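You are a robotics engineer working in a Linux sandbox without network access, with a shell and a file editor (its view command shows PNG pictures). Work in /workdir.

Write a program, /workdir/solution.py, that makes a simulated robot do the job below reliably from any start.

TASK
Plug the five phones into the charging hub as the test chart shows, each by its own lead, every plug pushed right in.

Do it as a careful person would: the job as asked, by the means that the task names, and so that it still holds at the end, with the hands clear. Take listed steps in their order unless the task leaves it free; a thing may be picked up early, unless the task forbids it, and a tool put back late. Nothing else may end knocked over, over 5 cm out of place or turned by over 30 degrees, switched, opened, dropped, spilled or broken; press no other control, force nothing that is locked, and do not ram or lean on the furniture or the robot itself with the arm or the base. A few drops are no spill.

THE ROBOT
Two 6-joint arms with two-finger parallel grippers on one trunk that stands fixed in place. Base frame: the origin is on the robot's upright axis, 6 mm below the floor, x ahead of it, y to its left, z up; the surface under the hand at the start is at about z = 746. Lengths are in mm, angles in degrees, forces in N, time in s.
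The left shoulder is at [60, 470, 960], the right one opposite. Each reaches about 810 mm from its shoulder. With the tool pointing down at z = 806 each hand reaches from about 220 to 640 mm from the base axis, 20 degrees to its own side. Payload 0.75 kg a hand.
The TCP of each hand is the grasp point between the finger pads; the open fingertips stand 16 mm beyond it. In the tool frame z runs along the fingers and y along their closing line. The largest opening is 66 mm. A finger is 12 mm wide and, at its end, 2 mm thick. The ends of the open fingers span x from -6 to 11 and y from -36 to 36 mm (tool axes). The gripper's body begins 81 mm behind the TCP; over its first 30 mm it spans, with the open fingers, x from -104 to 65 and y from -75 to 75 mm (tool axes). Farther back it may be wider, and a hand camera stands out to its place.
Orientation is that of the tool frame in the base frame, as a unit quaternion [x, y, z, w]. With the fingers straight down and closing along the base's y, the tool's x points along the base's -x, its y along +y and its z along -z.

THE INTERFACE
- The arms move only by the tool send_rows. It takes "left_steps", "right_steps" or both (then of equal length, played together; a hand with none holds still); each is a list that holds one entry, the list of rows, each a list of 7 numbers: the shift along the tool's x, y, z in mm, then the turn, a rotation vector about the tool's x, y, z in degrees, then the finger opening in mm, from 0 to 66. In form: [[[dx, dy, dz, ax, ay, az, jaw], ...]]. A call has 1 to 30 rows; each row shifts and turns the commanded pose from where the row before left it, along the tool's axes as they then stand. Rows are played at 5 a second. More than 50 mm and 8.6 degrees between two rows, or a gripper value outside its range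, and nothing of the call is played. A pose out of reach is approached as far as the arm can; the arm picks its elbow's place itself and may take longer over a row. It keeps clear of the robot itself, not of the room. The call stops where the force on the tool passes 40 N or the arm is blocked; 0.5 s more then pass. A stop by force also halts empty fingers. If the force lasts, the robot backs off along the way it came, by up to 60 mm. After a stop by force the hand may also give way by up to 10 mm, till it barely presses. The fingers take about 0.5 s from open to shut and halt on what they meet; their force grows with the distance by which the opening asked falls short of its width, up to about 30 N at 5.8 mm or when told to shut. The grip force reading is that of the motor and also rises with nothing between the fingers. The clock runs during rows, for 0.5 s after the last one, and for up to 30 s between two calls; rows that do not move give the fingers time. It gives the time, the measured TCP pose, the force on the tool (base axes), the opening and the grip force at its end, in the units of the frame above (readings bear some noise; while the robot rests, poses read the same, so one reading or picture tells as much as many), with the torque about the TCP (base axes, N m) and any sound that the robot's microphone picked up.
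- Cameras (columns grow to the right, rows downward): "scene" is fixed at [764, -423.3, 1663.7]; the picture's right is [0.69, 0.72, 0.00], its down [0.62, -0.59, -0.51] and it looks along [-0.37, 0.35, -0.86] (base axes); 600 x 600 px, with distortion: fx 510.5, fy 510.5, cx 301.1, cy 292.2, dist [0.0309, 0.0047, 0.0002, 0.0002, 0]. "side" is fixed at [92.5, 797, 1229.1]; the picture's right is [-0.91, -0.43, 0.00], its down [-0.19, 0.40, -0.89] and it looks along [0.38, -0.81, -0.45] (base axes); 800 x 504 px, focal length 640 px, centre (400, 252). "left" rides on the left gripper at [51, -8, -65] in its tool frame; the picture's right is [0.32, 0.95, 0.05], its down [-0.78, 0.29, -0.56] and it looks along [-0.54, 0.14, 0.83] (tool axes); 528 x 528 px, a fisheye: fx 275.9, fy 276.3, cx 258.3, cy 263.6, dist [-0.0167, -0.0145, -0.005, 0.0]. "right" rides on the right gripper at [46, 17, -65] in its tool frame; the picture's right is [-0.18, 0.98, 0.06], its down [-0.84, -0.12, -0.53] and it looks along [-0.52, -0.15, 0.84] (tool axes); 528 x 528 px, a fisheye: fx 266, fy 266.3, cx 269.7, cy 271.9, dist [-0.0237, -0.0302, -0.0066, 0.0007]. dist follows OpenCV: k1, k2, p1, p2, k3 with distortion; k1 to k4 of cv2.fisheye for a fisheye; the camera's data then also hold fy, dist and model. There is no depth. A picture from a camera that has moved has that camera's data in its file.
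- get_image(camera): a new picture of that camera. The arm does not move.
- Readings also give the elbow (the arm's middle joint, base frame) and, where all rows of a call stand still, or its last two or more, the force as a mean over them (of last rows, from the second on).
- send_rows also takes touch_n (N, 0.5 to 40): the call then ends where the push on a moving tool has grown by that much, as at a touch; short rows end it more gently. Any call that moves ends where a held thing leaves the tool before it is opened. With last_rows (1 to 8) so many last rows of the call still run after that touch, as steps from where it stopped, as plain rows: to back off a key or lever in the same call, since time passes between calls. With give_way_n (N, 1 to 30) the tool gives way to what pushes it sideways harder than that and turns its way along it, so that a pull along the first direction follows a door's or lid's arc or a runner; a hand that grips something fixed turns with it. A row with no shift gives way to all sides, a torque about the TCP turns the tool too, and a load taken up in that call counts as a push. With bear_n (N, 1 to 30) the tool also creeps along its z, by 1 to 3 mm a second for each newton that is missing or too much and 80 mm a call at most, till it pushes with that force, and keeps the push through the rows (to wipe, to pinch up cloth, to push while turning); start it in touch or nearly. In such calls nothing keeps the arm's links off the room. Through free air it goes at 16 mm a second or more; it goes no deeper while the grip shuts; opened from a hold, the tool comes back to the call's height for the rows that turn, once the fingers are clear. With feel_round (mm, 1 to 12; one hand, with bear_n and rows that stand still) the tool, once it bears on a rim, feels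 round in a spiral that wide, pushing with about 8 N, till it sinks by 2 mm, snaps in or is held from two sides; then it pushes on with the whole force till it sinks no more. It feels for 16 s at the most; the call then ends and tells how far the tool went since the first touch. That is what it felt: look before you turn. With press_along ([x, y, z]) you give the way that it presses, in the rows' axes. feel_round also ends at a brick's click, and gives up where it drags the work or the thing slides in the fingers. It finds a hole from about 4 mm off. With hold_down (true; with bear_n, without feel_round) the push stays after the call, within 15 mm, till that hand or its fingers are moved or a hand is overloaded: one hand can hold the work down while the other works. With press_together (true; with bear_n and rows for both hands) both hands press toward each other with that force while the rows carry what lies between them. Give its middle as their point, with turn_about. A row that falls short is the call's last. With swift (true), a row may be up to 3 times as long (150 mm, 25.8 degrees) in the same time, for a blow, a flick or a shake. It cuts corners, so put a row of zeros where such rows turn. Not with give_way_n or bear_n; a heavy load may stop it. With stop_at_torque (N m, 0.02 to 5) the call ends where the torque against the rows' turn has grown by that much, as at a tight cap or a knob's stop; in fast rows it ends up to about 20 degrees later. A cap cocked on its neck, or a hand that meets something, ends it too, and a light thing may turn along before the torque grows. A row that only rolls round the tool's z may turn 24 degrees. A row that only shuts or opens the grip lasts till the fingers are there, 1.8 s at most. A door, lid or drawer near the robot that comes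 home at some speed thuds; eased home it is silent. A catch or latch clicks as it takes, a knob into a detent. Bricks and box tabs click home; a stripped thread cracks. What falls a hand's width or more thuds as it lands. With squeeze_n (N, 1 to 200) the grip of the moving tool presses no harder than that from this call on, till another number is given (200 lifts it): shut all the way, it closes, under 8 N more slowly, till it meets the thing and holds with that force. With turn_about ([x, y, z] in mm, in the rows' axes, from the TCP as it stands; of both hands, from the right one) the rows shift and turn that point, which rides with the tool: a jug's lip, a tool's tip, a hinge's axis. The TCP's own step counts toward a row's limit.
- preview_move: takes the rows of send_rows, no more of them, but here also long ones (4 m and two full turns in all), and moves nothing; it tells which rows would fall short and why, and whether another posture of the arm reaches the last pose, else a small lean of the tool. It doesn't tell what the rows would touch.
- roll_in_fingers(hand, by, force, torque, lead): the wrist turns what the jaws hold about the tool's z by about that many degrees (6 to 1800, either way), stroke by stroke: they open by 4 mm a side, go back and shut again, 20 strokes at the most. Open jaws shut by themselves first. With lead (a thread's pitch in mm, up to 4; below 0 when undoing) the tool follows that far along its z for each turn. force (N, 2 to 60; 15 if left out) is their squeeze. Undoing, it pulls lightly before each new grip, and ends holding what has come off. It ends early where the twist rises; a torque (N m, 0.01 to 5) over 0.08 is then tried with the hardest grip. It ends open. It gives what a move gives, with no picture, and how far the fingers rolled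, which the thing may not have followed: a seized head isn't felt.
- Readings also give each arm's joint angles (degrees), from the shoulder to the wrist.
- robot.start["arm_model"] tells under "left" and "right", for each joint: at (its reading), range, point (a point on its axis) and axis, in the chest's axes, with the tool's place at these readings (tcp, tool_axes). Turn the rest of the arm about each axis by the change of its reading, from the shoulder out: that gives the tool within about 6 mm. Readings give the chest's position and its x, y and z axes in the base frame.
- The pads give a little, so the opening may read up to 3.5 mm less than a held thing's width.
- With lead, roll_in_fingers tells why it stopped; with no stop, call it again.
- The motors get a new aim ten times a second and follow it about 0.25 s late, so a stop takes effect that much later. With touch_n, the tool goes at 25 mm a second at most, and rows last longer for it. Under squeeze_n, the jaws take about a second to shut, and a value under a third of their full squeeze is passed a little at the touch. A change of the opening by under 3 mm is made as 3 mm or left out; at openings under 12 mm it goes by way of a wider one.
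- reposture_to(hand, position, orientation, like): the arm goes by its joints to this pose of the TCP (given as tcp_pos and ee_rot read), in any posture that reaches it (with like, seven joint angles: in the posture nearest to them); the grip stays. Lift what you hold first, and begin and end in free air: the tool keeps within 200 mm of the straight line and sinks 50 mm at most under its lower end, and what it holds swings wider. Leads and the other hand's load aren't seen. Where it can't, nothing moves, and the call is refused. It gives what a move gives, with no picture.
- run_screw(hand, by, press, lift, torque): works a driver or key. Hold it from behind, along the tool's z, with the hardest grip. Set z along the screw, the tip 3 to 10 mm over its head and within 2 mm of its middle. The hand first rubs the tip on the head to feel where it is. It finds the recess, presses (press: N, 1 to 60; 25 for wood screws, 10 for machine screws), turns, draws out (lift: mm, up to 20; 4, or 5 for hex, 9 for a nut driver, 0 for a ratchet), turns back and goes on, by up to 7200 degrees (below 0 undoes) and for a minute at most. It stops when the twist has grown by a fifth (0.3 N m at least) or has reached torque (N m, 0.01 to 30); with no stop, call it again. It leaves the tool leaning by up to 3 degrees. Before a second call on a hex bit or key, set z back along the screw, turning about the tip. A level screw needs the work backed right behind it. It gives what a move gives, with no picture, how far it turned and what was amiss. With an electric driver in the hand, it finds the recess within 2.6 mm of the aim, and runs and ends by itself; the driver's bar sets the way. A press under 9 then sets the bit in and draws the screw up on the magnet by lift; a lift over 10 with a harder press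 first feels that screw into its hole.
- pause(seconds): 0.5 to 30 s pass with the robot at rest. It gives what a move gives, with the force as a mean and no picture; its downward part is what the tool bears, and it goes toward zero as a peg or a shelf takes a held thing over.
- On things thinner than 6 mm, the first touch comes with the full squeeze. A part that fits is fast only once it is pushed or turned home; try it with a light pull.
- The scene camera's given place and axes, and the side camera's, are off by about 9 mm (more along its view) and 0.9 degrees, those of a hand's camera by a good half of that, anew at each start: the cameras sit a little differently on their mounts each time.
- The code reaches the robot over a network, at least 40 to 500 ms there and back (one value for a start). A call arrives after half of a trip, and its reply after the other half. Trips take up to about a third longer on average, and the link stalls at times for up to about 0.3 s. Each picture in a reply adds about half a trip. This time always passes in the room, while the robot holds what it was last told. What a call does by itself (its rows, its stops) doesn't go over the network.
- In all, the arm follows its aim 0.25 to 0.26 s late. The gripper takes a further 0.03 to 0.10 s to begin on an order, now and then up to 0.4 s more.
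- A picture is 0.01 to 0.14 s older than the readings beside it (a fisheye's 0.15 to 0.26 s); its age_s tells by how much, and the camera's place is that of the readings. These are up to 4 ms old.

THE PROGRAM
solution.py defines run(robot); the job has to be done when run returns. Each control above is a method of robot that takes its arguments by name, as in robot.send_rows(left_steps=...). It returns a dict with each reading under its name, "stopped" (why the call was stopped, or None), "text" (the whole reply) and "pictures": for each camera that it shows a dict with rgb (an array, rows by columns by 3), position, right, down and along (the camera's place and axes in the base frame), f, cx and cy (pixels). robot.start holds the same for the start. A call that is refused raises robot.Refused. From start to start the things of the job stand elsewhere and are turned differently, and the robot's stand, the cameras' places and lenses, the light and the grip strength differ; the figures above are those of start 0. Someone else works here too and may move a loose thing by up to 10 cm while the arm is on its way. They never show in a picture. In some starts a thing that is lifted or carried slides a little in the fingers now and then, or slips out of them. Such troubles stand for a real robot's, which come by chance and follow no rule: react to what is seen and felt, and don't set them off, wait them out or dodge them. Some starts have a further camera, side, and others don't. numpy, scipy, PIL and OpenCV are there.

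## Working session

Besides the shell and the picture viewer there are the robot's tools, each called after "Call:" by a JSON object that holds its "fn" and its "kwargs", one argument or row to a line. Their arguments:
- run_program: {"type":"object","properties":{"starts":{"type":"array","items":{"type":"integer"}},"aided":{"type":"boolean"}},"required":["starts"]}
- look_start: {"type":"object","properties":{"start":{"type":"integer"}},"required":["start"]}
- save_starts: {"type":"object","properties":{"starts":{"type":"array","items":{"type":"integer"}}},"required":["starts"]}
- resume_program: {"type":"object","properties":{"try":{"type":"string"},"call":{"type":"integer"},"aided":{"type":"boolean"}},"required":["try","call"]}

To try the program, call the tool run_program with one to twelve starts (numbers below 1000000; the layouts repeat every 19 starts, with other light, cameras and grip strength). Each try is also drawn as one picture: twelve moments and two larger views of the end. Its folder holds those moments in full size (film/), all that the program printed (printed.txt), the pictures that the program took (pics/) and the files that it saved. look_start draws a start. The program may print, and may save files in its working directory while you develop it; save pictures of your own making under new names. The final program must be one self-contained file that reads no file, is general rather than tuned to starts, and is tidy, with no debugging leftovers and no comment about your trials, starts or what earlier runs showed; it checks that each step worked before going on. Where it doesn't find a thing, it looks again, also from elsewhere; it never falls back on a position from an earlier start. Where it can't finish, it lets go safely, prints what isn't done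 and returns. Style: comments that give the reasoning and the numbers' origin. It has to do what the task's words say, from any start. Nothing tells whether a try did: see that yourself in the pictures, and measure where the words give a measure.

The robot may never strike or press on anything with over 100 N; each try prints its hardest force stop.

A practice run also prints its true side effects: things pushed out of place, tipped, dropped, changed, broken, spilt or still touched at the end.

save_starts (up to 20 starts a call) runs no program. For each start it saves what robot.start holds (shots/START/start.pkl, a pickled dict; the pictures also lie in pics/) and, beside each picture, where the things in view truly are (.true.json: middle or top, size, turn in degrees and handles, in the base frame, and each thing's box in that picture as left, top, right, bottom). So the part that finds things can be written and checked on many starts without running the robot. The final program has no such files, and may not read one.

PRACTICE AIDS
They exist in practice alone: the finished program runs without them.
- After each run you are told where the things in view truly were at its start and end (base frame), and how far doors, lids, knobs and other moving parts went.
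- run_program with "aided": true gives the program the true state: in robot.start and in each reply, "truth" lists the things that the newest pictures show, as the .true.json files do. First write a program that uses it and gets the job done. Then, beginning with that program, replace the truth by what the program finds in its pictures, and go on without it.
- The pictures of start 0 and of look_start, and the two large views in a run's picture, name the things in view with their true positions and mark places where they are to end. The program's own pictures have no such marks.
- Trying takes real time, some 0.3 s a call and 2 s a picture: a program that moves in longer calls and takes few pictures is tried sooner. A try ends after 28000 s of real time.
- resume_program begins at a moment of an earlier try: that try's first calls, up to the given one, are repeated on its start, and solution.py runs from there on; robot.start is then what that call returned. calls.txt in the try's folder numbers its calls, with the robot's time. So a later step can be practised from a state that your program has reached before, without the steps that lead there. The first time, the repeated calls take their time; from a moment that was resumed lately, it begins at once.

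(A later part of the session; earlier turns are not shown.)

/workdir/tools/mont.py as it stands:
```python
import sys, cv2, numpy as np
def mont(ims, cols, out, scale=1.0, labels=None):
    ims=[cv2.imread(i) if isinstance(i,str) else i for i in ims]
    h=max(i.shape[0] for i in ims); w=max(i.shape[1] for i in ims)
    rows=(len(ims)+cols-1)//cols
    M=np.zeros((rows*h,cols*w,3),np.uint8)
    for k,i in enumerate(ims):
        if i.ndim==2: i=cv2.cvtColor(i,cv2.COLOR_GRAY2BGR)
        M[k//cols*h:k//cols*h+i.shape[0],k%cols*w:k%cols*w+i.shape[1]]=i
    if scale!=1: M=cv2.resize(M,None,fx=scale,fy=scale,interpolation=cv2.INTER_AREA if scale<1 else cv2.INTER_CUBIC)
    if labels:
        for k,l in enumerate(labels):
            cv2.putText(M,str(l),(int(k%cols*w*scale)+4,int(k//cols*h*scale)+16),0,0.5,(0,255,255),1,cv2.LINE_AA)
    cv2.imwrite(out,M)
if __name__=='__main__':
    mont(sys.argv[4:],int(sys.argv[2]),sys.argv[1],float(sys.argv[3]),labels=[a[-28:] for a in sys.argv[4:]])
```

```bash
cd /workdir && ls . src dev runs tools && cat build.sh && cat src/00_head.py src/10_arm.py
```

```text
.:
__pycache__
build.sh
dev
pics
runs
shots
solution.py
src
start0
tools
v

dev:
an1.py
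an2.py
an3.py
an4.py
an5.py
base.py
exp_survey.py
harness.py
mock.py
replay.py
sfm.py
show.py

runs:
002_start0
003_start2
003_start3
003_start5
004_start0
004_start3
005_start0
005_start3
006_start0
007_start1
007_start7

src:
00_head.py
10_arm.py
20_view.py

tools:
cams.py
mont.py
tr.py
#!/bin/bash
# usage: build.sh [extra files...]  -> development build;  build.sh final -> final program
cd /workdir
if [ "$1" = final ]; then cat src/*.py > solution.py; else cat src/*.py "$@" dev/harness.py > solution.py; fi
python3 -m py_compile solution.py
"""Plug five phones into the charging hub as the test chart shows."""
import itertools

import cv2
import numpy as np
from scipy import ndimage
from scipy.optimize import least_squares, linear_sum_assignment
from scipy.spatial.transform import Rotation

cv2.setNumThreads(1)


class Trouble(Exception):
    """A step did not work; the message says which."""


# ---------------------------------------------------------------- geometry

UP = np.array([0.0, 0.0, 1.0])


def turn(vector):
    """Rotation matrix of a rotation vector (radians)."""
    return cv2.Rodrigues(np.asarray(vector, float))[0]


def turn_vector(matrix):
    return Rotation.from_matrix(matrix).as_rotvec()


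def heading(yaw):
    """Level frame whose x points `yaw` radians left of the base's x."""
    return turn(UP * yaw)


def tool_axes(yaw, lean, roll=0.0):
    """Fingers down, closing across the heading, then leaned so that they point ahead along it (radians)."""
    return heading(yaw) @ turn([roll, 0, 0]) @ turn([0, -lean, 0]) @ np.diag([-1.0, 1.0, -1.0])


def wrap(angle):
    return (angle + np.pi) % (2 * np.pi) - np.pi


def unit(vector):
    return vector / np.linalg.norm(vector, axis=-1, keepdims=True)


def cross(a, b):
    """np.cross without its overhead, which would dominate the kinematics."""
    return a[..., [1, 2, 0]] * b[..., [2, 0, 1]] - a[..., [2, 0, 1]] * b[..., [1, 2, 0]]


def blur(image, sigma):
    return cv2.GaussianBlur(image, (0, 0), sigma)


def masked_blur(image, mask, sigma):
    """Local mean over the masked pixels alone."""
    weight = blur(mask, sigma) + 1e-4
    if image.ndim == 3:
        return blur(image * mask[..., None], sigma) / weight[..., None]
    return blur(image * mask, sigma) / weight


def peak(score):
    """Sub-pixel (row, column) of a map's maximum, its value and its weakest curvature; None on the border."""
    i, j = np.unravel_index(score.argmax(), score.shape)
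    if not (0 < i < score.shape[0] - 1 and 0 < j < score.shape[1] - 1):
        return None
    s = score[i - 1:i + 2, j - 1:j + 2].tolist()
    gi, gj = (s[2][1] - s[0][1]) / 2, (s[1][2] - s[1][0]) / 2
    a, c = 2 * s[1][1] - s[2][1] - s[0][1], 2 * s[1][1] - s[1][2] - s[1][0]
    b = (s[2][0] + s[0][2] - s[2][2] - s[0][0]) / 4
    det = a * c - b * b
    if det <= 1e-12:
        return np.array([i, j], float), s[1][1], 0.0
    shift = np.clip([(c * gi - b * gj) / det, (a * gj - b * gi) / det], -1, 1)
    return shift + [i, j], s[1][1], (a + c) / 2 - np.hypot((a - c) / 2, b)


# ---------------------------------------------------------------- the arms

JOINTS = [0, 1, 3, 4, 5, 6]     # the third of the seven readings is a joint that this arm lacks
JAW_OPEN = 66.0
FINGER_END = 16.0               # the fingertips stand this far beyond the TCP

# What calibration finds for an arm, and how far each part is expected to be off (radians, mm, pixels).
ZEROS, MOUNT_SHIFT, MOUNT_TURN, FLEX, BASE_SHIFT, BASE_TILT, LENS = (
    slice(0, 6), slice(6, 9), slice(9, 12), slice(12, 18), slice(18, 21), slice(21, 23), slice(23, 26))
ERROR_SPREAD = np.r_[[0.02] * 3, [0.05] * 3, [5.0] * 3, [0.008] * 3, [0.001] * 3, [0.005] * 3,
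                     [1.5] * 3, [0.005] * 2, 0.003, 1.0, 1.0]


class Chain:
    """One arm's kinematics: as the motors read it, and as it truly stands once calibrated."""

    def __init__(self, start, side):
        model = start["arm_model"][side]
        chest, axes = np.array(start["chest position"]), np.array(start["chest axes"])
        self.at = np.radians(model["at"])[JOINTS]
        self.range = np.radians(model["range"])[JOINTS]
        self.points = np.array(model["point"])[JOINTS] @ axes + chest
        self.axes = unit(np.array(model["axis"])[JOINTS] @ axes)
        self.tcp = np.array(model["tcp"]) @ axes + chest
        self.tool = Rotation.from_matrix((np.array(model["tool_axes"]) @ axes).T).as_matrix()
        eye, eye_axes = picture_pose(start["pictures"][side])
        self.given_mount = self.tool.T @ (eye - self.tcp), self.tool.T @ eye_axes
        self.errors = np.zeros(len(ERROR_SPREAD))

    def links(self, q):
        """TCP, tool axes, and each joint's axis and a point on it."""
        R, shift = np.eye(3), np.zeros(3)
        axes, points = np.empty((6, 3)), np.empty((6, 3))
        for j in range(6):
            axes[j], points[j] = R @ self.axes[j], R @ self.points[j] + shift
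            R = R @ turn(self.axes[j] * (q[j] - self.at[j]))
            shift = points[j] - R @ self.points[j]
        return R @ self.tcp + shift, R @ self.tool, axes, points

    def jacobian(self, q, point=None):
        tcp, _, axes, points = self.links(q)
        return np.vstack([cross(axes, (tcp if point is None else point) - points).T, axes.T])

    def weight(self, q):
        """Torque of gravity on each joint (N m), with rough masses: only its pattern matters, its size is fitted."""
        tcp, _, axes, points = self.links(q)
        torque = np.zeros(6)
        for kg, place, last in ((0.8, 0.3 * points[1] + 0.7 * points[2], 2), (0.75, points[3], 3),
                                (0.9, 0.58 * points[4] + 0.42 * tcp, 5)):
            torque[:last] -= kg * 9.81e-3 * cross(axes, place - points)[:last, 2]
        return torque

    def solve(self, p, R, q):
        """Motor angles near q at which the pose is read; None where there are none."""
        q = np.array(q, float)
        for _ in range(30):
            tcp, tool, axes, points = self.links(q)
            J = np.vstack([cross(axes, tcp - points).T, axes.T * 200])
            miss = np.r_[p - tcp, cv2.Rodrigues(R @ tool.T)[0].ravel() * 200]
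            if miss @ miss < 1e-4:
                return q
            step = np.linalg.solve(J.T @ J + np.eye(6), J.T @ miss)
            q += step * min(1.0, 0.4 / np.abs(step).max())
            q[2] = max(q[2], 0.22)      # the elbow is straight at 11 degrees; never go through that
        return None

    def true_pose(self, q):
        e = self.errors
        tcp, tool, _, points = self.links(q + e[ZEROS] + e[FLEX] * self.weight(q))
        tilt = turn([*e[BASE_TILT], 0])
        return points[1] + tilt @ (tcp - points[1]) + e[BASE_SHIFT], tilt @ tool

    def true_solve(self, p, R, q):
        """Motor angles at which the tool truly has this pose; None where there are none."""
        e = self.errors
        tilt, shoulder = turn([*e[BASE_TILT], 0]), self.points[1]
        bent = self.solve(shoulder + tilt.T @ (p - e[BASE_SHIFT] - shoulder), tilt.T @ R, q + e[ZEROS])
        return None if bent is None else bent - e[ZEROS] - e[FLEX] * self.weight(bent - e[ZEROS])

    def mount(self):
        """The camera's true place and axes in the tool frame."""
        return (self.given_mount[0] + self.errors[MOUNT_SHIFT],
                turn(self.errors[MOUNT_TURN]) @ self.given_mount[1])

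    def room(self, p, R):
        """Degrees left to the nearest joint stop, straight elbow or straight wrist; below 0 if out of reach."""
        wrist = p - R[:, 2] * np.linalg.norm(self.tcp - self.points[4]) - self.points[1]
        swing = np.arctan2(wrist[1], wrist[0])
        twist = wrap(swing - np.arctan2(-R[0, 1], R[1, 1]))
        q = self.true_solve(p, R, np.array([swing, 0.5, 1.5, 0, 1.1, twist]) * [self.axes[0, 2], 1, 1, 1, 1, self.axes[0, 2]])
        if q is None:
            return -90.0
        # The elbow counts half: it turns twice as far as the shoulder for the same reach.
        return np.degrees(min((q - self.range[:, 0]).min(), (self.range[:, 1] - q).min(),
                              (q[2] - np.radians(24)) / 2, q[4] - np.radians(10)))


class Arm:
    """Moves one hand to true poses.

    Each joint is a spring with dry friction: it rests `sag` from its order and starts to move only once the
    order is a further `band` away. Both are learned from the moves themselves and added to every order.
    """

    def __init__(self, robot, side):
        self.robot, self.side = robot, side
        self.sign = 1.0 if side == "left" else -1.0
        self.chain = Chain(robot.start, side)
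        self.lens = Lens(robot.start["pictures"][side])
        self.take_reading(robot.start)
        self.order = self.q.copy()
        self.jaw = JAW_OPEN
        self.way = np.zeros(6)          # the side of its friction band on which each joint's order lies
        self.trim = np.zeros(6)         # what the fitted lag missed at the present posture
        self.lags = [[] for _ in range(6)]
        self.lag_fit = self.first_lag_fit()

    @staticmethod
    def first_lag_fit():
        """Per joint: offset, sag per N m, band, band per N m; sizes typical of this kind of arm."""
        return np.radians([[0, 0, 0.3, 0], [0, -0.09, 0.25, 0.05], [0, -0.1, 0.3, 0.07],
                           [0, -0.3, 0.15, 0], [0, -0.3, 0.2, 0], [0, 0, 0.25, 0]])

    def take_reading(self, reply):
        """The joint angles come in tenths of a degree (1 mm at the hand); the TCP reading sharpens them."""
        self.reply = reply
        q = np.radians(reply[self.side + "_joint angles"])[JOINTS]
        tcp, tool, _, _ = self.chain.links(q)
        read = Rotation.from_quat(reply[self.side + "_ee_rot"]).as_matrix()
        weight = np.array([20.0] * 3 + [1000.0] * 3)
        miss = np.r_[reply[self.side + "_tcp_pos"] - tcp, turn_vector(read @ tool.T)] * weight
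        J = self.chain.jacobian(q) * weight[:, None]
        self.q = q + np.linalg.solve(J.T @ J + np.eye(6) * 1e6, J.T @ miss)
        self.p, self.R = self.chain.true_pose(self.q)
        self.width = reply[self.side + "_width"]
        self.force = np.array(reply.get(self.side + "_mean force", reply[self.side + "_wrist_force"]))

    def lag(self, q, way):
        """How far the order must lie from q to bring each joint there, moving in the sense `way`."""
        load = self.chain.weight(q)
        return (self.lag_fit * np.c_[np.ones(6), load, way, way * np.abs(load)]).sum(1)

    def learn_lag(self, moved):
        load = self.chain.weight(self.q)
        prior = np.diag([0.05, 4.0, 0.5, 25.0])
        for j in np.flatnonzero(moved):
            self.lags[j].append([1, load[j], self.way[j], self.way[j] * abs(load[j]), self.order[j] - self.q[j]])
            rows = np.array(self.lags[j][-120:])
            A, b = rows[:, :4], rows[:, 4]
            self.lag_fit[j] = np.linalg.solve(A.T @ A + prior, A.T @ b + prior @ self.first_lag_fit()[j])

    def rows(self, orders):
        """Rows that take the ordered pose through these joint orders, split where one would be too long."""
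        rows = []
        for order in orders:
            p0, R0 = self.chain.links(self.order)[:2]
            p1, R1 = self.chain.links(order)[:2]
            twist = turn_vector(R0.T @ R1)
            parts = int(max(np.linalg.norm(p1 - p0) / 49, np.degrees(np.linalg.norm(twist)) / 8.4)) + 1
            for k in range(parts):
                shift = (R0 @ turn(twist * k / parts)).T @ (p1 - p0) / parts
                rows.append([float(v) for v in (*shift, *np.degrees(twist / parts), self.jaw)])
            self.order = np.array(order)
        return rows

    def play(self, orders, **options):
        rows = self.rows(orders)
        for k in range(0, len(rows), 30):
            self.take_reading(self.robot.send_rows(**{self.side + "_steps": [rows[k:k + 30]]}, **options))
            if self.reply["stopped"] or "out of reach" in self.reply["text"]:
                why = self.reply["stopped"] or "out of reach"
                self.regain()
                raise Trouble(f"the {self.side} arm was stopped ({why})")

    def regain(self):
        """After a stop the robot's order is unknown; reposture_to sets it to a known pose."""
        order = self.q + self.lag(self.q, np.zeros(6))
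        p, R = self.chain.links(order)[:2]
        like = np.insert(np.degrees(order), 2, 0.0)
        try:
            self.take_reading(self.robot.reposture_to(hand=self.side, position=p.tolist(), like=like.tolist(),
                                                      orientation=Rotation.from_matrix(R).as_quat().tolist()))
        except self.robot.Refused:
            pass
        self.order, self.way = order, np.zeros(6)

    def path(self, poses, step):
        """Joint angles along straight lines through the poses, at most `step` mm or step/5 degrees apart."""
        p0, R0, q, path = self.p, self.R, self.q, []
        for p, R in poses:
            twist = turn_vector(R0.T @ R)
            count = int(max(np.linalg.norm(p - p0), 5 * np.degrees(np.linalg.norm(twist))) / step) + 1
            for k in range(1, count + 1):
                found = self.chain.true_solve(p0 + (p - p0) * k / count, R0 @ turn(twist * k / count), q)
                margin = np.radians(1.0)
                if found is not None and ((found > self.chain.range[:, 0] + margin)
                                          & (found < self.chain.range[:, 1] - margin)).all():
                    q = found
                    path.append(q)
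                elif k == count:
                    raise Trouble(f"the {self.side} arm does not reach {np.round(p)}")
            p0, R0 = np.asarray(p, float), R
        return path

    def move(self, *poses, step=30.0, **options):
        """Go through true poses in free air."""
        path = self.path([(np.asarray(p, float), R) for p, R in poses], step)
        if len(path) > 2:               # ease into the end, so that no joint coasts past it
            path[-1:] = [path[-2] + (path[-1] - path[-2]) * share for share in (0.6, 0.9, 1.0)]
        orders, before, run = [], self.q, np.zeros(6)
        for q in path:
            change = q - before
            run = np.where(change * run < 0, 0, run) + change
            self.way = np.clip(self.way + change / np.radians(0.1), -1, 1)
            self.trim *= np.exp(-np.abs(change).max() / np.radians(15))
            orders.append(q + self.lag(q, self.way) + self.trim)
            before = q
        self.play(orders + orders[-1:], **options)
        moved = (np.abs(run) > np.radians(0.5)) & (np.abs(path[-1] - self.q) < np.radians(2.0))
        self.learn_lag(moved)
        missed = self.order - self.q - self.lag(self.q, self.way)
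        self.trim += 0.6 * moved * (missed - self.trim)

    def grip(self, jaw, rows=3, **options):
        self.jaw = float(jaw)
        self.play([self.order] * rows, **options)

    def look(self):
        return View(self, self.robot.get_image(camera=self.side)["pictures"][self.side])
```

```bash
cd /workdir && cat src/20_view.py && cat dev/harness.py dev/replay.py dev/exp_survey.py
```

```text
# ---------------------------------------------------------------- pictures and self-calibration

def picture_pose(picture):
    axes = np.array([picture["right"], picture["down"], picture["along"]], float).T
    return np.array(picture["position"], float), Rotation.from_matrix(axes).as_matrix()


class Lens:
    """A hand camera's fisheye."""

    FIELD = 1.02        # radians off the axis that the round picture still covers

    def __init__(self, picture):
        self.given = np.array([picture["f"], picture.get("fy", picture["f"]), picture["cx"], picture["cy"]], float)
        self.k = np.array(picture["dist"], float)
        self.size = picture["rgb"].shape[1::-1]
        self.angles = np.linspace(0, 1.3, 1300)
        self.radii = self.bend(self.angles)
        self.wood = None
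        self.correct(np.zeros(3))
        columns, rows = np.meshgrid(np.arange(self.size[0]), np.arange(self.size[1]))
        self.pixels = np.stack([columns, rows], -1).astype(np.float32)
        inside = (np.linalg.norm(self.pixels - self.c, axis=-1) < 0.505 * self.size[0])
        self.inside = inside & (self.rays(self.pixels)[..., 2] > np.cos(self.FIELD))

    def correct(self, errors):
        self.f, self.c = self.given[:2] * (1 + errors[0]), self.given[2:] + errors[1:]

    def bend(self, angle):
        a2, k = angle * angle, self.k
        return angle * (1 + a2 * (k[0] + a2 * (k[1] + a2 * (k[2] + a2 * k[3]))))

    def project(self, points):
        across = np.hypot(points[..., 0], points[..., 1]) + 1e-9
        angle = np.arctan2(across, points[..., 2])
        radius = np.where(angle < 1.3, self.bend(angle), 3.0)       # far off the picture where the model ends
        return points[..., :2] * (radius / across)[..., None] * self.f + self.c

    def rays(self, pixels):
        flat = (pixels - self.c) / self.f
        radius = np.hypot(flat[..., 0], flat[..., 1]) + 1e-12
        angle = np.interp(radius, self.radii, self.angles)
        return np.concatenate([flat * (np.sin(angle) / radius)[..., None], np.cos(angle)[..., None]], -1)


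def chroma(rgb):
    """Colour without brightness: logs of red over green and blue over green."""
    logs = np.log(rgb + 12.0)
    return np.stack([logs[..., 0] - logs[..., 1], logs[..., 2] - logs[..., 1]], -1)


class View:
    """A picture from a hand, with the joint angles at which it was taken."""

    def __init__(self, arm, picture):
        self.chain, self.lens, self.side = arm.chain, arm.lens, arm.side
        self.rgb, self.width = np.asarray(picture["rgb"]), arm.width
        # The picture's pose has more digits than the joint readings.
        eye, axes = picture_pose(picture)
        tool = axes @ self.chain.given_mount[1].T
        q = self.chain.solve(eye - tool @ self.chain.given_mount[0], tool, arm.q)
        self.q = arm.q if q is None else q
        self.slack = np.zeros(6)        # what calibration leaves over at this posture, per joint
        self.place()

    def place(self):
        self.tcp, self.tool = self.chain.true_pose(self.q + self.slack)
        shift, axes = self.chain.mount()
        self.eye, self.axes = self.tcp + self.tool @ shift, self.tool @ axes

    def project(self, points):
        return self.lens.project((points - self.eye) @ self.axes)

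    def rays(self, pixels):
        return self.lens.rays(pixels) @ self.axes.T

    def on_level(self, pixels, z):
        rays = self.rays(pixels)
        return self.eye + rays * ((z - self.eye[2]) / np.minimum(rays[..., 2:], -0.02))

    def sample(self, image, points):
        return cv2.remap(image, self.project(points).astype(np.float32), None, cv2.INTER_LINEAR)

    def bare_wood(self):
        """Mask of the pixels that have the bench's colour."""
        rgb = blur(self.rgb.astype(np.float32), 1.5)
        tint, level = self.lens.wood
        off = (chroma(rgb) - tint) / [0.16, 0.12 + 0.25 * abs(tint[1])]
        mask = ((off ** 2).sum(-1) < 1) & (rgb[..., 1] > 0.4 * level) & self.lens.inside
        mask = cv2.morphologyEx(mask.astype(np.uint8), cv2.MORPH_CLOSE, np.ones((2, 2)))
        return cv2.erode(mask, np.ones((7, 7)))


class Bench:
    """Calibrates both arms and cameras on the grain of the bench top.

    A speck seen from two places must come out at one spot of one level plane. Thousands of such matches fix
    the joints' zeros, the cameras' mounts and the bench's height, which takes the readings' errors from
    several degrees down to about a pixel.
    """

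    SLACK = np.radians([0.03, 0.03, 0.04, 0.05, 0.05, 0.06])        # scatter of single postures about the fit

    def __init__(self, arms):
        self.chains = [arm.chain for arm in arms]
        self.z = self.first_z = 742.0       # the task's figure, good to about a centimetre; fitted below
        self.views, self.matches, self.marks = [], {}, []

    def learn_wood(self, views):
        """The bench's colour for one camera: the median of what lies on the strip below the hands."""
        found = []
        for view in views:
            spots = view.on_level(view.lens.pixels[::4, ::4], self.z)
            rgb = view.rgb[::4, ::4].astype(np.float32)
            near = np.linalg.norm(spots - view.eye, axis=-1) < 1.4 * (view.eye[2] - self.z)
            found.append(rgb[near & (spots[..., 0] > 260) & view.lens.inside[::4, ::4] & (rgb[..., 0] > 60)])
        found = np.concatenate(found)
        views[0].lens.wood = np.median(chroma(found), 0), np.median(found[:, 1])

    def add(self, view):
        view.wood = view.bare_wood()
        self.views.append(view)

    def footprint(self, view):
        """Which cells of a 12 mm grid over the bench this view shows as bare wood, and not too obliquely."""
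        x, y = np.meshgrid(np.arange(200, 800, 12.0), np.arange(-620, 620, 12.0))
        spots = np.stack([x, y, np.full_like(x, self.z)], -1)
        steep = np.linalg.norm(spots - view.eye, axis=-1) < 2.2 * (view.eye[2] - self.z)
        return ((view.sample(view.wood, spots) > 0) & steep).ravel().astype(np.float32)

    def match(self, a, b, coarse):
        """Lay view b over view a by way of the bench plane and find what shift is left at the specks."""
        if a.eye[2] < b.eye[2]:
            a, b = b, a                 # work at the resolution of the farther view
        shrink, half, reach = (2, 12, 20) if coarse else (1, 11, 4)
        knots = a.lens.pixels[::4, ::4] + 1.5
        spots = a.on_level(knots, self.z)
        steep = np.ones(knots.shape[:2], bool)
        for view in (a, b):
            steep &= np.linalg.norm(spots - view.eye, axis=-1) < 2.6 * (view.eye[2] - self.z)
        warp = cv2.resize(b.project(spots).astype(np.float32), a.lens.size)
        steep = cv2.resize(steep.astype(np.uint8), a.lens.size)
        closer = (a.eye[2] - self.z) / (b.eye[2] - self.z)
        greys = [np.log(view.rgb[..., :2].sum(-1, dtype=np.float32) + 10) for view in (a, b)]
        greys[1] = cv2.remap(blur(greys[1], 0.4 * closer), warp, None, cv2.INTER_CUBIC)
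        masks = [a.wood * steep, cv2.remap(b.wood, warp, None, cv2.INTER_NEAREST) * steep]
        grain = []
        for k in (0, 1):
            grey, masks[k] = (cv2.resize(image.astype(np.float32), None, fx=1 / shrink, fy=1 / shrink,
                                         interpolation=cv2.INTER_AREA) for image in (greys[k], masks[k]))
            grain.append((masked_blur(grey, masks[k], 0.9) - masked_blur(grey, masks[k], 3.5)) * masks[k])
        usable = (cv2.blur(masks[0] * masks[1], (2 * half + 1,) * 2) > 0.85).astype(np.uint8)
        specks = cv2.goodFeaturesToTrack(grain[0], 50, 0.005, 12 if coarse else 16, mask=usable, blockSize=9)
        if specks is None:
            return
        edge = half + reach
        first, second = (np.pad(image, edge) for image in grain)
        pairs = []
        for x, y in specks[:, 0].astype(int):
            patch = first[y + reach:y + reach + 2 * half + 1, x + reach:x + reach + 2 * half + 1]
            best = peak(cv2.matchTemplate(second[y:y + 2 * edge + 1, x:x + 2 * edge + 1], patch, cv2.TM_CCOEFF_NORMED))
            if best and best[1] > 0.55 and best[2] > 0.03:
                pairs.append([x, y, x + best[0][1] - reach, y + best[0][0] - reach])
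        if len(pairs) < 8:
            return
        pairs = (np.array(pairs) + 0.5) * shrink - 0.5
        here, there = a.on_level(pairs[:, :2], self.z), a.on_level(pairs[:, 2:], self.z)
        _, agree = cv2.findHomography(here[:, :2], there[:, :2], cv2.RANSAC, 0.8 * shrink)
        if agree is not None and agree.sum() >= max(8, 0.4 * len(pairs)):
            agree = agree.ravel() > 0
            self.matches.pop((b, a), None)
            self.matches[a, b] = pairs[agree, :2], b.project(there[agree])

    def link(self, views, partners, coarse=False):
        """Match each of the views with those it overlaps most; the other hand's count double, to tie the arms."""
        cover = np.array([self.footprint(view) for view in self.views])
        done = set()
        for view in views:
            shared = cover @ cover[self.views.index(view)]
            for k, other in enumerate(self.views):
                heights = sorted((view.eye[2] - self.z, other.eye[2] - self.z))
                fresh = other is not view and (other, view) not in done and shared[k] > 12
                shared[k] *= fresh * (heights[0] / heights[1]) ** 2 * (1 if other.side == view.side else 2)
            for k in np.argsort(-shared)[:partners]:
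                if shared[k] > 0:
                    done.add((view, self.views[k]))
                    self.match(view, self.views[k], coarse)

    def spot_slopes(self, view, pixels):
        """Where pixels meet the bench, and how that moves with the camera's place, turn and lens."""
        spots = view.on_level(np.stack([pixels, pixels + [0.01, 0], pixels + [0, 0.01]]), self.z)
        arm = spots[0] - view.eye
        slide = np.zeros((len(pixels), 2, 3))
        slide[:, 0, 0] = slide[:, 1, 1] = 1
        slide[:, :, 2] = -arm[:, :2] / arm[:, 2:]
        per_pixel = (spots[1:, :, :2] - spots[0, :, :2]).transpose(1, 2, 0) / 0.01
        zoom = -per_pixel @ (pixels - view.lens.c)[..., None]
        return spots[0, :, :2], np.concatenate([slide, cross(arm[:, None], slide), zoom, -per_pixel], 2)

    def camera_slopes(self, view):
        """How a view's place, turn and lens move with its arm's errors."""
        slopes = np.zeros((9, len(ERROR_SPREAD)))
        slopes[:6, ZEROS] = view.chain.jacobian(view.q + view.chain.errors[ZEROS], view.eye)
        slopes[:6, FLEX] = slopes[:6, ZEROS] * view.chain.weight(view.q)
        slopes[:3, MOUNT_SHIFT] = slopes[3:6, MOUNT_TURN] = view.tool
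        slopes[:3, BASE_SHIFT] = slopes[6:, LENS] = np.eye(3)
        slopes[:3, BASE_TILT] = cross(np.eye(3)[:2], view.eye - view.chain.points[1]).T
        slopes[3:5, BASE_TILT] = np.eye(2)
        return slopes

    def adjust(self, tolerances):
        """Gauss-Newton on all matches; each tolerance (pixels) is one round's scale for discounting bad ones."""
        size, count = len(ERROR_SPREAD), len(self.views)
        shared = 2 * size + 1
        slot = {view: np.arange(9 * k, 9 * k + 9) for k, view in enumerate(self.views)}
        for tolerance in tolerances:
            H, g, misses = np.zeros((9 * count, 9 * count)), np.zeros(9 * count), []
            for (a, b), (in_a, in_b) in self.matches.items():
                (here, Ja), (there, Jb) = self.spot_slopes(a, in_a), self.spot_slopes(b, in_b)
                miss = here - there
                Ja[:, :, 2] -= miss / (a.eye[2] - self.z)       # a miss is an angle: shrinking the scene is no gain
                pixel = np.linalg.norm(Ja[:, :, 7:], axis=(1, 2)) / np.sqrt(2)
                misses.append(np.linalg.norm(miss, axis=1) / pixel)
                weight = 1 / (1 + (misses[-1] / tolerance) ** 2) / (max(tolerance, 0.35) * pixel) ** 2
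                J = np.concatenate([Ja, -Jb], 2)
                weighted, index = (J * weight[:, None, None]).reshape(-1, 18), np.r_[slot[a], slot[b]]
                H[np.ix_(index, index)] += weighted.T @ J.reshape(-1, 18)
                g[index] += weighted.T @ miss.ravel()
            G = np.zeros((9 * count, shared + 6 * count))
            for k, view in enumerate(self.views):
                first, slopes = self.chains.index(view.chain) * size, self.camera_slopes(view)
                G[slot[view], first:first + size] = slopes
                G[slot[view], shared + 6 * k:shared + 6 * k + 6] = slopes[:, ZEROS]
                G[9 * k + 2, shared - 1] = -1
            slack = np.concatenate([view.slack for view in self.views])
            x = np.r_[self.chains[0].errors, self.chains[1].errors, self.z - self.first_z, slack]
            prior = 1 / np.r_[ERROR_SPREAD ** 2, ERROR_SPREAD ** 2, 15.0 ** 2, np.tile(self.SLACK, count) ** 2 + slack ** 2 / 9]
            H, g = G.T @ H @ G + np.diag(prior), G.T @ g + prior * x
            for chain, misfit in self.marks:
                index = self.chains.index(chain) * size + np.arange(size)
                miss, J = misfit()
                H[np.ix_(index, index)] += J.T @ J
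                g[index] += J.T @ miss
            x -= np.linalg.solve(H, g)
            self.chains[0].errors, self.chains[1].errors = x[:size], x[size:2 * size]
            self.z = self.first_z + x[shared - 1]
            for view, own in zip(self.views, x[shared:].reshape(-1, 6)):
                view.slack = own
                view.lens.correct(view.chain.errors[LENS])
                view.place()
        return np.median(np.concatenate(misses)) if misses else np.inf

    def calibrate(self):
        """From errors of some degrees: neighbouring views first, as they differ least, then all, then finely."""
        for chain in self.chains:
            own = [view for view in self.views if view.chain is chain]
            for a, b in zip(own, own[1:]):
                self.match(a, b, coarse=True)
        self.adjust([30, 10, 3, 1])
        self.link(self.views, 3, coarse=True)
        self.adjust([30, 10, 3, 1, 0.6])
        self.matches = {}
        self.link(self.views, 4)
        return self.adjust([2, 0.6, 0.3, 0.3])




# ---- development harness
import pickle as _pk, sys as _sys, time as _time, types as _types, traceback as _tb, os as _os
np.set_printoptions(suppress=True, linewidth=200, precision=2)
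_mod = _types.ModuleType('sol'); _sys.modules['sol'] = _mod
for _k, _v in list(globals().items()):
    if isinstance(_v, type) and _v.__module__ == __name__: _v.__module__ = 'sol'; setattr(_mod, _k, _v)
class _Rob:
    def __init__(s, r):
        s.r = r; s.start = r.start; s.Refused = r.Refused; s.f = open('log.pkl', 'wb'); _pk.dump(('start', {}, dict(r.start)), s.f); s.n = 0; s.t = 0; s.truth = {t['name']: t for t in r.start.get('truth') or []}
    def __getattr__(s, k):
        def call(**kw):
            s.n += 1
            try: o = getattr(s.r, k)(**kw)
            except s.Refused as e:
                print('REFUSED', k, e); _pk.dump((k, kw, str(e)), s.f); raise
            s.t = o.get('time_s', s.t)
            for t in o.get('truth') or []: s.truth[t['name']] = t
            ex = [l for l in o['text'].split('\n') if not l.startswith(('time_s', 'left_', 'right_', 'chest', 'left joints', 'right joints', 'head pan', 'taken'))]
            if ex and k != 'preview_move': print('   ROBOT:', ex)
            o2 = dict(o); o2['pictures'] = {c: {a: b for a, b in p.items() if a != 'rgb'} for c, p in o['pictures'].items()}
            for c, p in o['pictures'].items(): o2['pictures'][c]['png'] = cv2.imencode('.png', p['rgb'], [cv2.IMWRITE_PNG_COMPRESSION, 1])[1]
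            _pk.dump((k, kw, o2), s.f); s.f.flush()
            return o
        return call
ROB = None
def print(*a):
    import builtins; builtins.print(f'[{ROB.n} {ROB.t:.0f}s cpu{_time.process_time():.0f}]' if ROB else '', *a, flush=True)
class _P(_pk.Pickler):
    def persistent_id(s, o): return 'rob' if o is ROB else None
class _U(_pk.Unpickler):
    def persistent_load(s, i): return ROB
def snapshot(o):
    with open(f'snap_{ROB.n}.pkl', 'wb') as f: _P(f).dump(o)
    print('snapshot', ROB.n)
def restore(p): return _U(open(p, 'rb')).load()
_run = run
def run(robot):
    global ROB
    _sys.stdout = open('out.txt', 'w', buffering=1); ROB = _Rob(robot)
    try: _run(ROB)
    except BaseException: print(_tb.format_exc()); _sys.stderr.write('CRASH ' + _tb.format_exc()[-300:])
import os
os.environ['OMP_NUM_THREADS']=os.environ['OPENBLAS_NUM_THREADS']='1'
import pickle,glob,sys,types,cv2,numpy as np
sys.path.insert(0,'/workdir/tools')
from mont import mont
np.set_printoptions(suppress=True,linewidth=200,precision=2)
def load_src(extra=()):
    m=types.ModuleType('sol');sys.modules['sol']=m
    for f in sorted(glob.glob('/workdir/src/*.py'))+list(extra): exec(compile(open(f).read(),f,'exec'),m.__dict__)
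    return m
def load_log(run):
    L=[];f=open(f'/workdir/runs/{run}/log.pkl','rb')
    while True:
        try:L.append(pickle.load(f))
        except Exception:return L
def unpack(o):
    o=dict(o);o['pictures']={c:(dict(p,rgb=cv2.imdecode(p['png'],1)) if 'png' in p else p) for c,p in o['pictures'].items()};return o
class End(BaseException):pass
class Replay:
    class Refused(Exception):pass
    def __init__(s,run):s.L=load_log(run);s.start=s.L[0][2];s.n=0
    def __getattr__(s,k):
        if k.startswith('__'):raise AttributeError(k)
        def call(**kw):
            s.n+=1
            if s.n>=len(s.L) or s.L[s.n][0]!=k:raise End(f'{s.n} {k}')
            if isinstance(s.L[s.n][2],str):raise s.Refused(s.L[s.n][2])
            return unpack(s.L[s.n][2])
        return call
def views_of(S,rob,arms,lo=0,hi=10**9):
    V=[]
    for n,(k,kw,o) in enumerate(rob.L[:hi+1]):
        if isinstance(o,str) or n==0:continue
        if 'left_tcp_pos' in o:last=o
        if k=='get_image' and kw['camera'] in('left','right') and n>=lo:
            a=arms[kw['camera']=='right'];a.take_reading(last);v=S.View(a,unpack(o)['pictures'][a.side]);v.n=n;v.truth=o.get('truth');V.append(v)
    return V
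def save(o,p,rob):
    class P(pickle.Pickler):
        def persistent_id(s,x):return 'rob' if x is rob else None
    with open(p,'wb') as f:P(f).dump(o)
def restore(p,rob=None):
    class U(pickle.Unpickler):
        def persistent_load(s,i):return rob
    return U(open(p,'rb')).load()
def up(v):return cv2.rotate(v.rgb[:,:,::-1].copy(),cv2.ROTATE_180)
SURVEY = [(340,200,240,0,0,0),(360,300,230,0,-10,0),(380,430,210,-20,-10,-10),(480,470,190,-40,0,0),(560,450,180,-10,12,10),
          (580,340,170,20,15,0),(520,290,170,45,-5,-10),(430,330,150,30,-20,10),(400,400,120,0,-25,-15),(370,260,130,-30,-10,15),(360,150,150,-50,0,0),
          (370,60,170,-20,-10,0),(380,20,200,0,10,0),(470,120,190,0,20,0)]
def run(robot):
    arms=[Arm(robot,'left'),Arm(robot,'right')];bench=Bench(arms)
    for arm in arms: arm.move(([330,arm.sign*400,1000],tool_axes(0,0)))
    for arm in arms:
        V=[]
        for x,y,h,ya,le,ro in SURVEY:
            p=np.array([x,arm.sign*y,bench.z+h]);arm.move((p,tool_axes(*np.radians([ya*arm.sign,le,ro*arm.sign]))));print(arm.side,arm.p-p)
            V.append(arm.look())
        arm.move(([330,arm.sign*400,1000],tool_axes(0,0)))
        bench.learn_wood(V)
        for v in V:bench.add(v)
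    print(bench.calibrate(),bench.z)
    ph=[t for t in robot.start['truth'] if 'phone' in t['name']][0]
    yaw=np.radians(ph['yaw']+90);Z=heading(yaw)
    idx=['pink','black','green','purple','orange'].index(ph['name'].split()[0])
    c=np.array(ph['centre'])+Z@[0,(idx-2)*ph['size'][1]*.6,-ph['size'][1]*.5];c[2]=bench.z
    for arm in arms:
        arm.move((c+Z@[-190,arm.sign*200,150],tool_axes(yaw,0)))
        for x,y,z,ya,le in[(-100,165,110,0,10),(-110,165,85,-20,20),(-110,85,85,0,20),(-100,85,110,-20,15),(-110,0,85,-25,25),(-190,95,75,0,0),(-190,95,45,-20,10),(-190,50,40,0,10),(-190,0,45,-20,10),(-190,0,120,-20,10)]:
            p=c+Z@[x,arm.sign*y,z];R=tool_axes(yaw+np.radians(ya)*arm.sign,np.radians(le))
            if arm.chain.room(p,R)<4:print('skip',p);continue
            arm.move((p,R));print(arm.side,arm.p-p);arm.look()
        arm.move(([330,arm.sign*400,1000],tool_axes(0,0)))
        for j in(40,20):arm.grip(j);arm.look()
        arm.grip(66)
        print(np.degrees(arm.lag_fit))
```

View /workdir/start0/pics/000_scene.png

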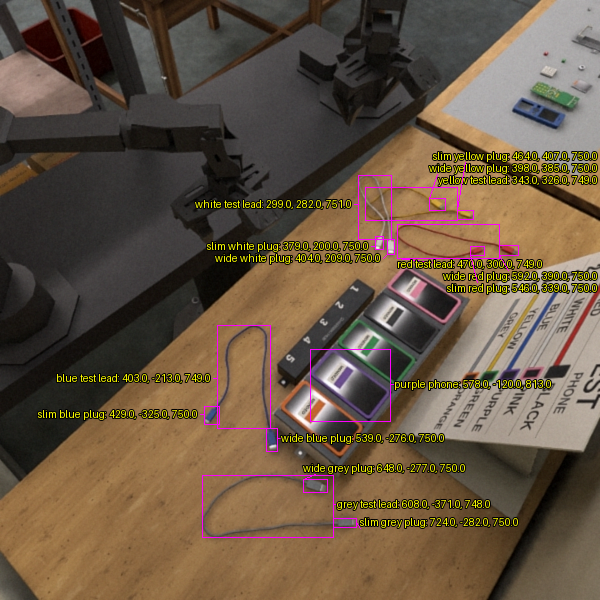

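```bash
cd /workdir && cat tools/mont.py tools/tr.py; ls runs/007_start7 runs/007_start7/pics | head -40; cat runs/007_start7/out.txt | tail -50; cat shots/0/pics/000_scene.true.json | head -60; ls shots/0 shots/0/pics
```

```text
import sys, cv2, numpy as np
def mont(ims, cols, out, scale=1.0, labels=None):
    ims=[cv2.imread(i) if isinstance(i,str) else i for i in ims]
    h=max(i.shape[0] for i in ims); w=max(i.shape[1] for i in ims)
    rows=(len(ims)+cols-1)//cols
    M=np.zeros((rows*h,cols*w,3),np.uint8)
    for k,i in enumerate(ims):
        if i.ndim==2: i=cv2.cvtColor(i,cv2.COLOR_GRAY2BGR)
        M[k//cols*h:k//cols*h+i.shape[0],k%cols*w:k%cols*w+i.shape[1]]=i
    if scale!=1: M=cv2.resize(M,None,fx=scale,fy=scale,interpolation=cv2.INTER_AREA if scale<1 else cv2.INTER_CUBIC)
    if labels:
        for k,l in enumerate(labels):
            cv2.putText(M,str(l),(int(k%cols*w*scale)+4,int(k//cols*h*scale)+16),0,0.5,(0,255,255),1,cv2.LINE_AA)
    cv2.imwrite(out,M)
if __name__=='__main__':
    mont(sys.argv[4:],int(sys.argv[2]),sys.argv[1],float(sys.argv[3]),labels=[a[-28:] for a in sys.argv[4:]])
import json,glob,pickle,sys
def truth(s):
    T={}
    for f in glob.glob(f'/workdir/shots/{s}/pics/*.true.json'):
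        for t in json.load(open(f))['things']: T[t['name']]=t
    return T
if __name__=='__main__':
  for s in range(20):
    T=truth(s)
    d=pickle.load(open(f'shots/{s}/start.pkl','rb'))
    print(s,[(n,t['centre'],t['size'],t['yaw']) for n,t in T.items() if 'plug' not in n and 'lead' not in n], T['wide red plug']['size'],T['slim red plug']['size'],T['wide red plug']['foot_top_z'])
    print('   ',' '.join(f"{n.split()[0][0]}{n.split()[1][:2]}({t['centre'][0]:.0f},{t['centre'][1]:.0f},{t['yaw']+90:.0f})" for n,t in T.items() if 'plug' in n))
runs/007_start7:
calls.txt
film
film.png
log.pkl
out.txt
pics
printed.txt
solution.py

runs/007_start7/pics:
000_left.json
000_left.png
000_right.json
000_right.png
000_scene.json
000_scene.png
000_side.json
000_side.png
005_left.json
005_left.png
007_left.json
007_left.png
010_left.json
010_left.png
012_left.json
012_left.png
015_left.json
015_left.png
017_left.json
017_left.png
020_left.json
020_left.png
022_left.json
022_left.png
025_left.json
025_left.png
027_left.json
027_left.png
030_left.json
[25 37s cpu1] left [2.81 1.29 1.  ]
[27 40s cpu1] left [ 2.   0.3 -0.2]
[29 42s cpu1] left [ 1.  -0.5  2.2]
[32 48s cpu1] right [-1.1  2.9  3.7]
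[34 51s cpu1] right [-1.5   2.7  -0.21]
[36 53s cpu1] right [ 0.01  1.91 -1.91]
[38 55s cpu1] right [-0.01  3.4  -3.  ]
[40 58s cpu1] right [-0.6  -0.19 -1.3 ]
[42 61s cpu1] right [0.31 0.7  2.59]
[44 63s cpu1] right [-0.39  0.4  -1.9 ]
[46 66s cpu1] right [0.9 0.2 0.3]
[48 69s cpu1] right [-0.39  2.9   0.19]
[50 72s cpu2] right [2.11 0.5  2.5 ]
[52 74s cpu2] right [ 1.39 -0.9   2.2 ]
[54 77s cpu2] right [0.71 0.51 3.  ]
[56 79s cpu2] right [ 2.71 -0.89  3.  ]
[58 82s cpu2] right [-0.69  1.12  0.7 ]
[60 85s cpu8] 0.09935052978481304 733.7466726089227
[62 96s cpu8] left [0.03 0.57 1.2 ]
[64 99s cpu8] left [ 2.25 -0.52  2.25]
[66 101s cpu8] left [-0.01  2.18  0.34]
[68 103s cpu8] left [0.08 1.07 1.35]
[70 106s cpu8] left [1.18 1.54 0.93]
[72 108s cpu9] left [1.64 0.43 1.21]
[74 110s cpu9] left [2.43 0.16 2.42]
[76 113s cpu9] left [1.61 1.71 0.36]
[78 115s cpu9] left [1.18 2.49 0.08]
[80 117s cpu9] left [ 0.74  1.22 -0.15]
[87 126s cpu9] [[-0.    0.    0.28  0.  ]
 [ 0.7  -0.18  0.19  0.07]
 [ 0.57 -0.06  0.22  0.04]
 [ 0.26 -0.21  0.11 -0.  ]
 [-0.37 -0.32  0.19 -0.  ]
 [-0.06  0.    0.28  0.  ]]
[89 132s cpu9] right [-0.61  3.03  1.03]
[91 134s cpu9] right [0.76 1.2  1.45]
[93 136s cpu9] right [1.33 0.32 2.52]
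[95 138s cpu9] right [-0.31  1.41  1.55]
[96 138s cpu9] skip [458.37  75.72 818.75]
[97 141s cpu9] right [1.55 0.99 1.28]
[99 143s cpu9] right [1.42 0.64 0.95]
[101 145s cpu9] right [2.02 0.09 2.15]
[102 145s cpu9] skip [378.56  70.14 778.75]
[102 145s cpu9] skip [378.56  70.14 853.75]
[108 155s cpu9] [[ 0.16  0.    0.2   0.  ]
 [ 0.65 -0.11  0.13  0.06]
 [ 0.03 -0.06  0.2   0.04]
 [-0.54 -0.22  0.04 -0.01]
 [ 0.12 -0.36  0.11 -0.  ]
 [ 0.41  0.    0.16  0.  ]]
{"time_s": 0.0, "things": [{"name": "red test lead", "centre": [470.0, 300.0, 749.0], "corners": [[573.0, 385.0, 750.0], [573.0, 385.0, 750.0], [384.0, 273.0, 749.0], [403.0, 243.0, 750.0]], "top_z": 751.0, "box": [397, 224, 499, 258]}, {"name": "wide red plug", "centre": [592.0, 390.0, 750.0], "size": [15.0, 8.0, 41.0], "yaw": -76.0, "tilt": 90, "foot_top_z": [746.0, 754.0], "box": [499, 245, 518, 255]}, {"name": "slim red plug", "centre": [546.0, 339.0, 750.0], "size": [12.0, 7.0, 37.0], "yaw": -24.0, "tilt": 90, "foot_top_z": [746.0, 753.0], "box": [470, 246, 484, 255]}, {"name": "white test lead", "centre": [299.0, 282.0, 751.0], "corners": [[391.0, 224.0, 750.0], [233.0, 344.0, 749.0], [213.0, 317.0, 748.0], [371.0, 216.0, 750.0]], "top_z": 752.0, "box": [358, 175, 391, 239]}, {"name": "wide white plug", "centre": [404.0, 209.0, 750.0], "size": [15.0, 8.0, 41.0], "yaw": -137.0, "tilt": 90, "foot_top_z": [746.0, 754.0], "box": [387, 239, 394, 254]}, {"name": "slim white plug", "centre": [379.0, 200.0, 750.0], "size": [12.0, 7.0, 37.0], "yaw": -152.0, "tilt": 89, "foot_top_z": [746.0, 753.0], "box": [375, 236, 383, 249]}, {"name": "blue test lead", "centre": [403.0, -213.0, 749.0], "corners": [[522.0, -266.0, 750.0], [359.0, -139.0, 748.0], [335.0, -193.0, 748.0], [424.0, -307.0, 750.0]], "top_z": 751.0, "box":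 [217, 325, 270, 428]}, {"name": "wide blue plug", "centre": [539.0, -276.0, 750.0], "size": [15.0, 8.0, 41.0], "yaw": -122.0, "tilt": 90, "foot_top_z": [746.0, 754.0], "box": [266, 428, 277, 451]}, {"name": "slim blue plug", "centre": [429.0, -325.0, 750.0], "size": [12.0, 7.0, 37.0], "yaw": -165.0, "tilt": 90, "foot_top_z": [746.0, 753.0], "box": [204, 406, 219, 424]}, {"name": "yellow test lead", "centre": [343.0, 326.0, 749.0], "corners": [[446.0, 401.0, 750.0], [446.0, 401.0, 750.0], [285.0, 269.0, 748.0], [313.0, 243.0, 748.0]], "top_z": 751.0, "box": [365, 187, 457, 220]}, {"name": "wide yellow plug", "centre": [398.0, 385.0, 750.0], "size": [15.0, 8.0, 41.0], "yaw": -91.0, "tilt": 90, "foot_top_z": [746.0, 754.0], "box": [429, 198, 445, 210]}, {"name": "slim yellow plug", "centre": [464.0, 407.0, 750.0], "size": [12.0, 7.0, 37.0], "yaw": -70.0, "tilt": 90, "foot_top_z": [746.0, 753.0], "box": [457, 210, 473, 219]}, {"name": "grey test lead", "centre": [608.0, -371.0, 748.0], "corners": [[712.0, -296.0, 750.0], [631.0, -286.0, 750.0], [547.0, -411.0, 748.0], [578.0, -453.0, 748.0]], "top_z": 751.0, "box": [202, 475, 333, 537]}, {"name": "wide grey plug", "centre": [648.0, -277.0, 750.0], "size": [15.0, 8.0, 41.0], "yaw": -62.0, "tilt": 90, "foot_top_z": [746.0, 754.0], "box": [303, 479, 327, 492]}, {"name": "slim grey plug", "centre": [724.0, -282.0, 750.0], "size": [12.0, 7.0, 37.0], "yaw": -41.0, "tilt": 90, "foot_top_z": [746.0, 753.0], "box": [333, 518, 356, 527]}, {"name": "purple phone", "centre": [578.0, -120.0, 813.0], "size": [67.0, 135.0, 13.0], "yaw": -84.0, "tilt": 0, "foot_top_z": [806.0, 819.0], "box": [310, 349, 390, 421]}]}shots/0:
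pics
start.pkl

shots/0/pics:
000_left.json
000_left.png
000_left.true.json
000_right.json
000_right.png
000_right.true.json
000_scene.json
000_scene.png
000_scene.true.json
000_side.json
000_side.png
000_side.true.json
```

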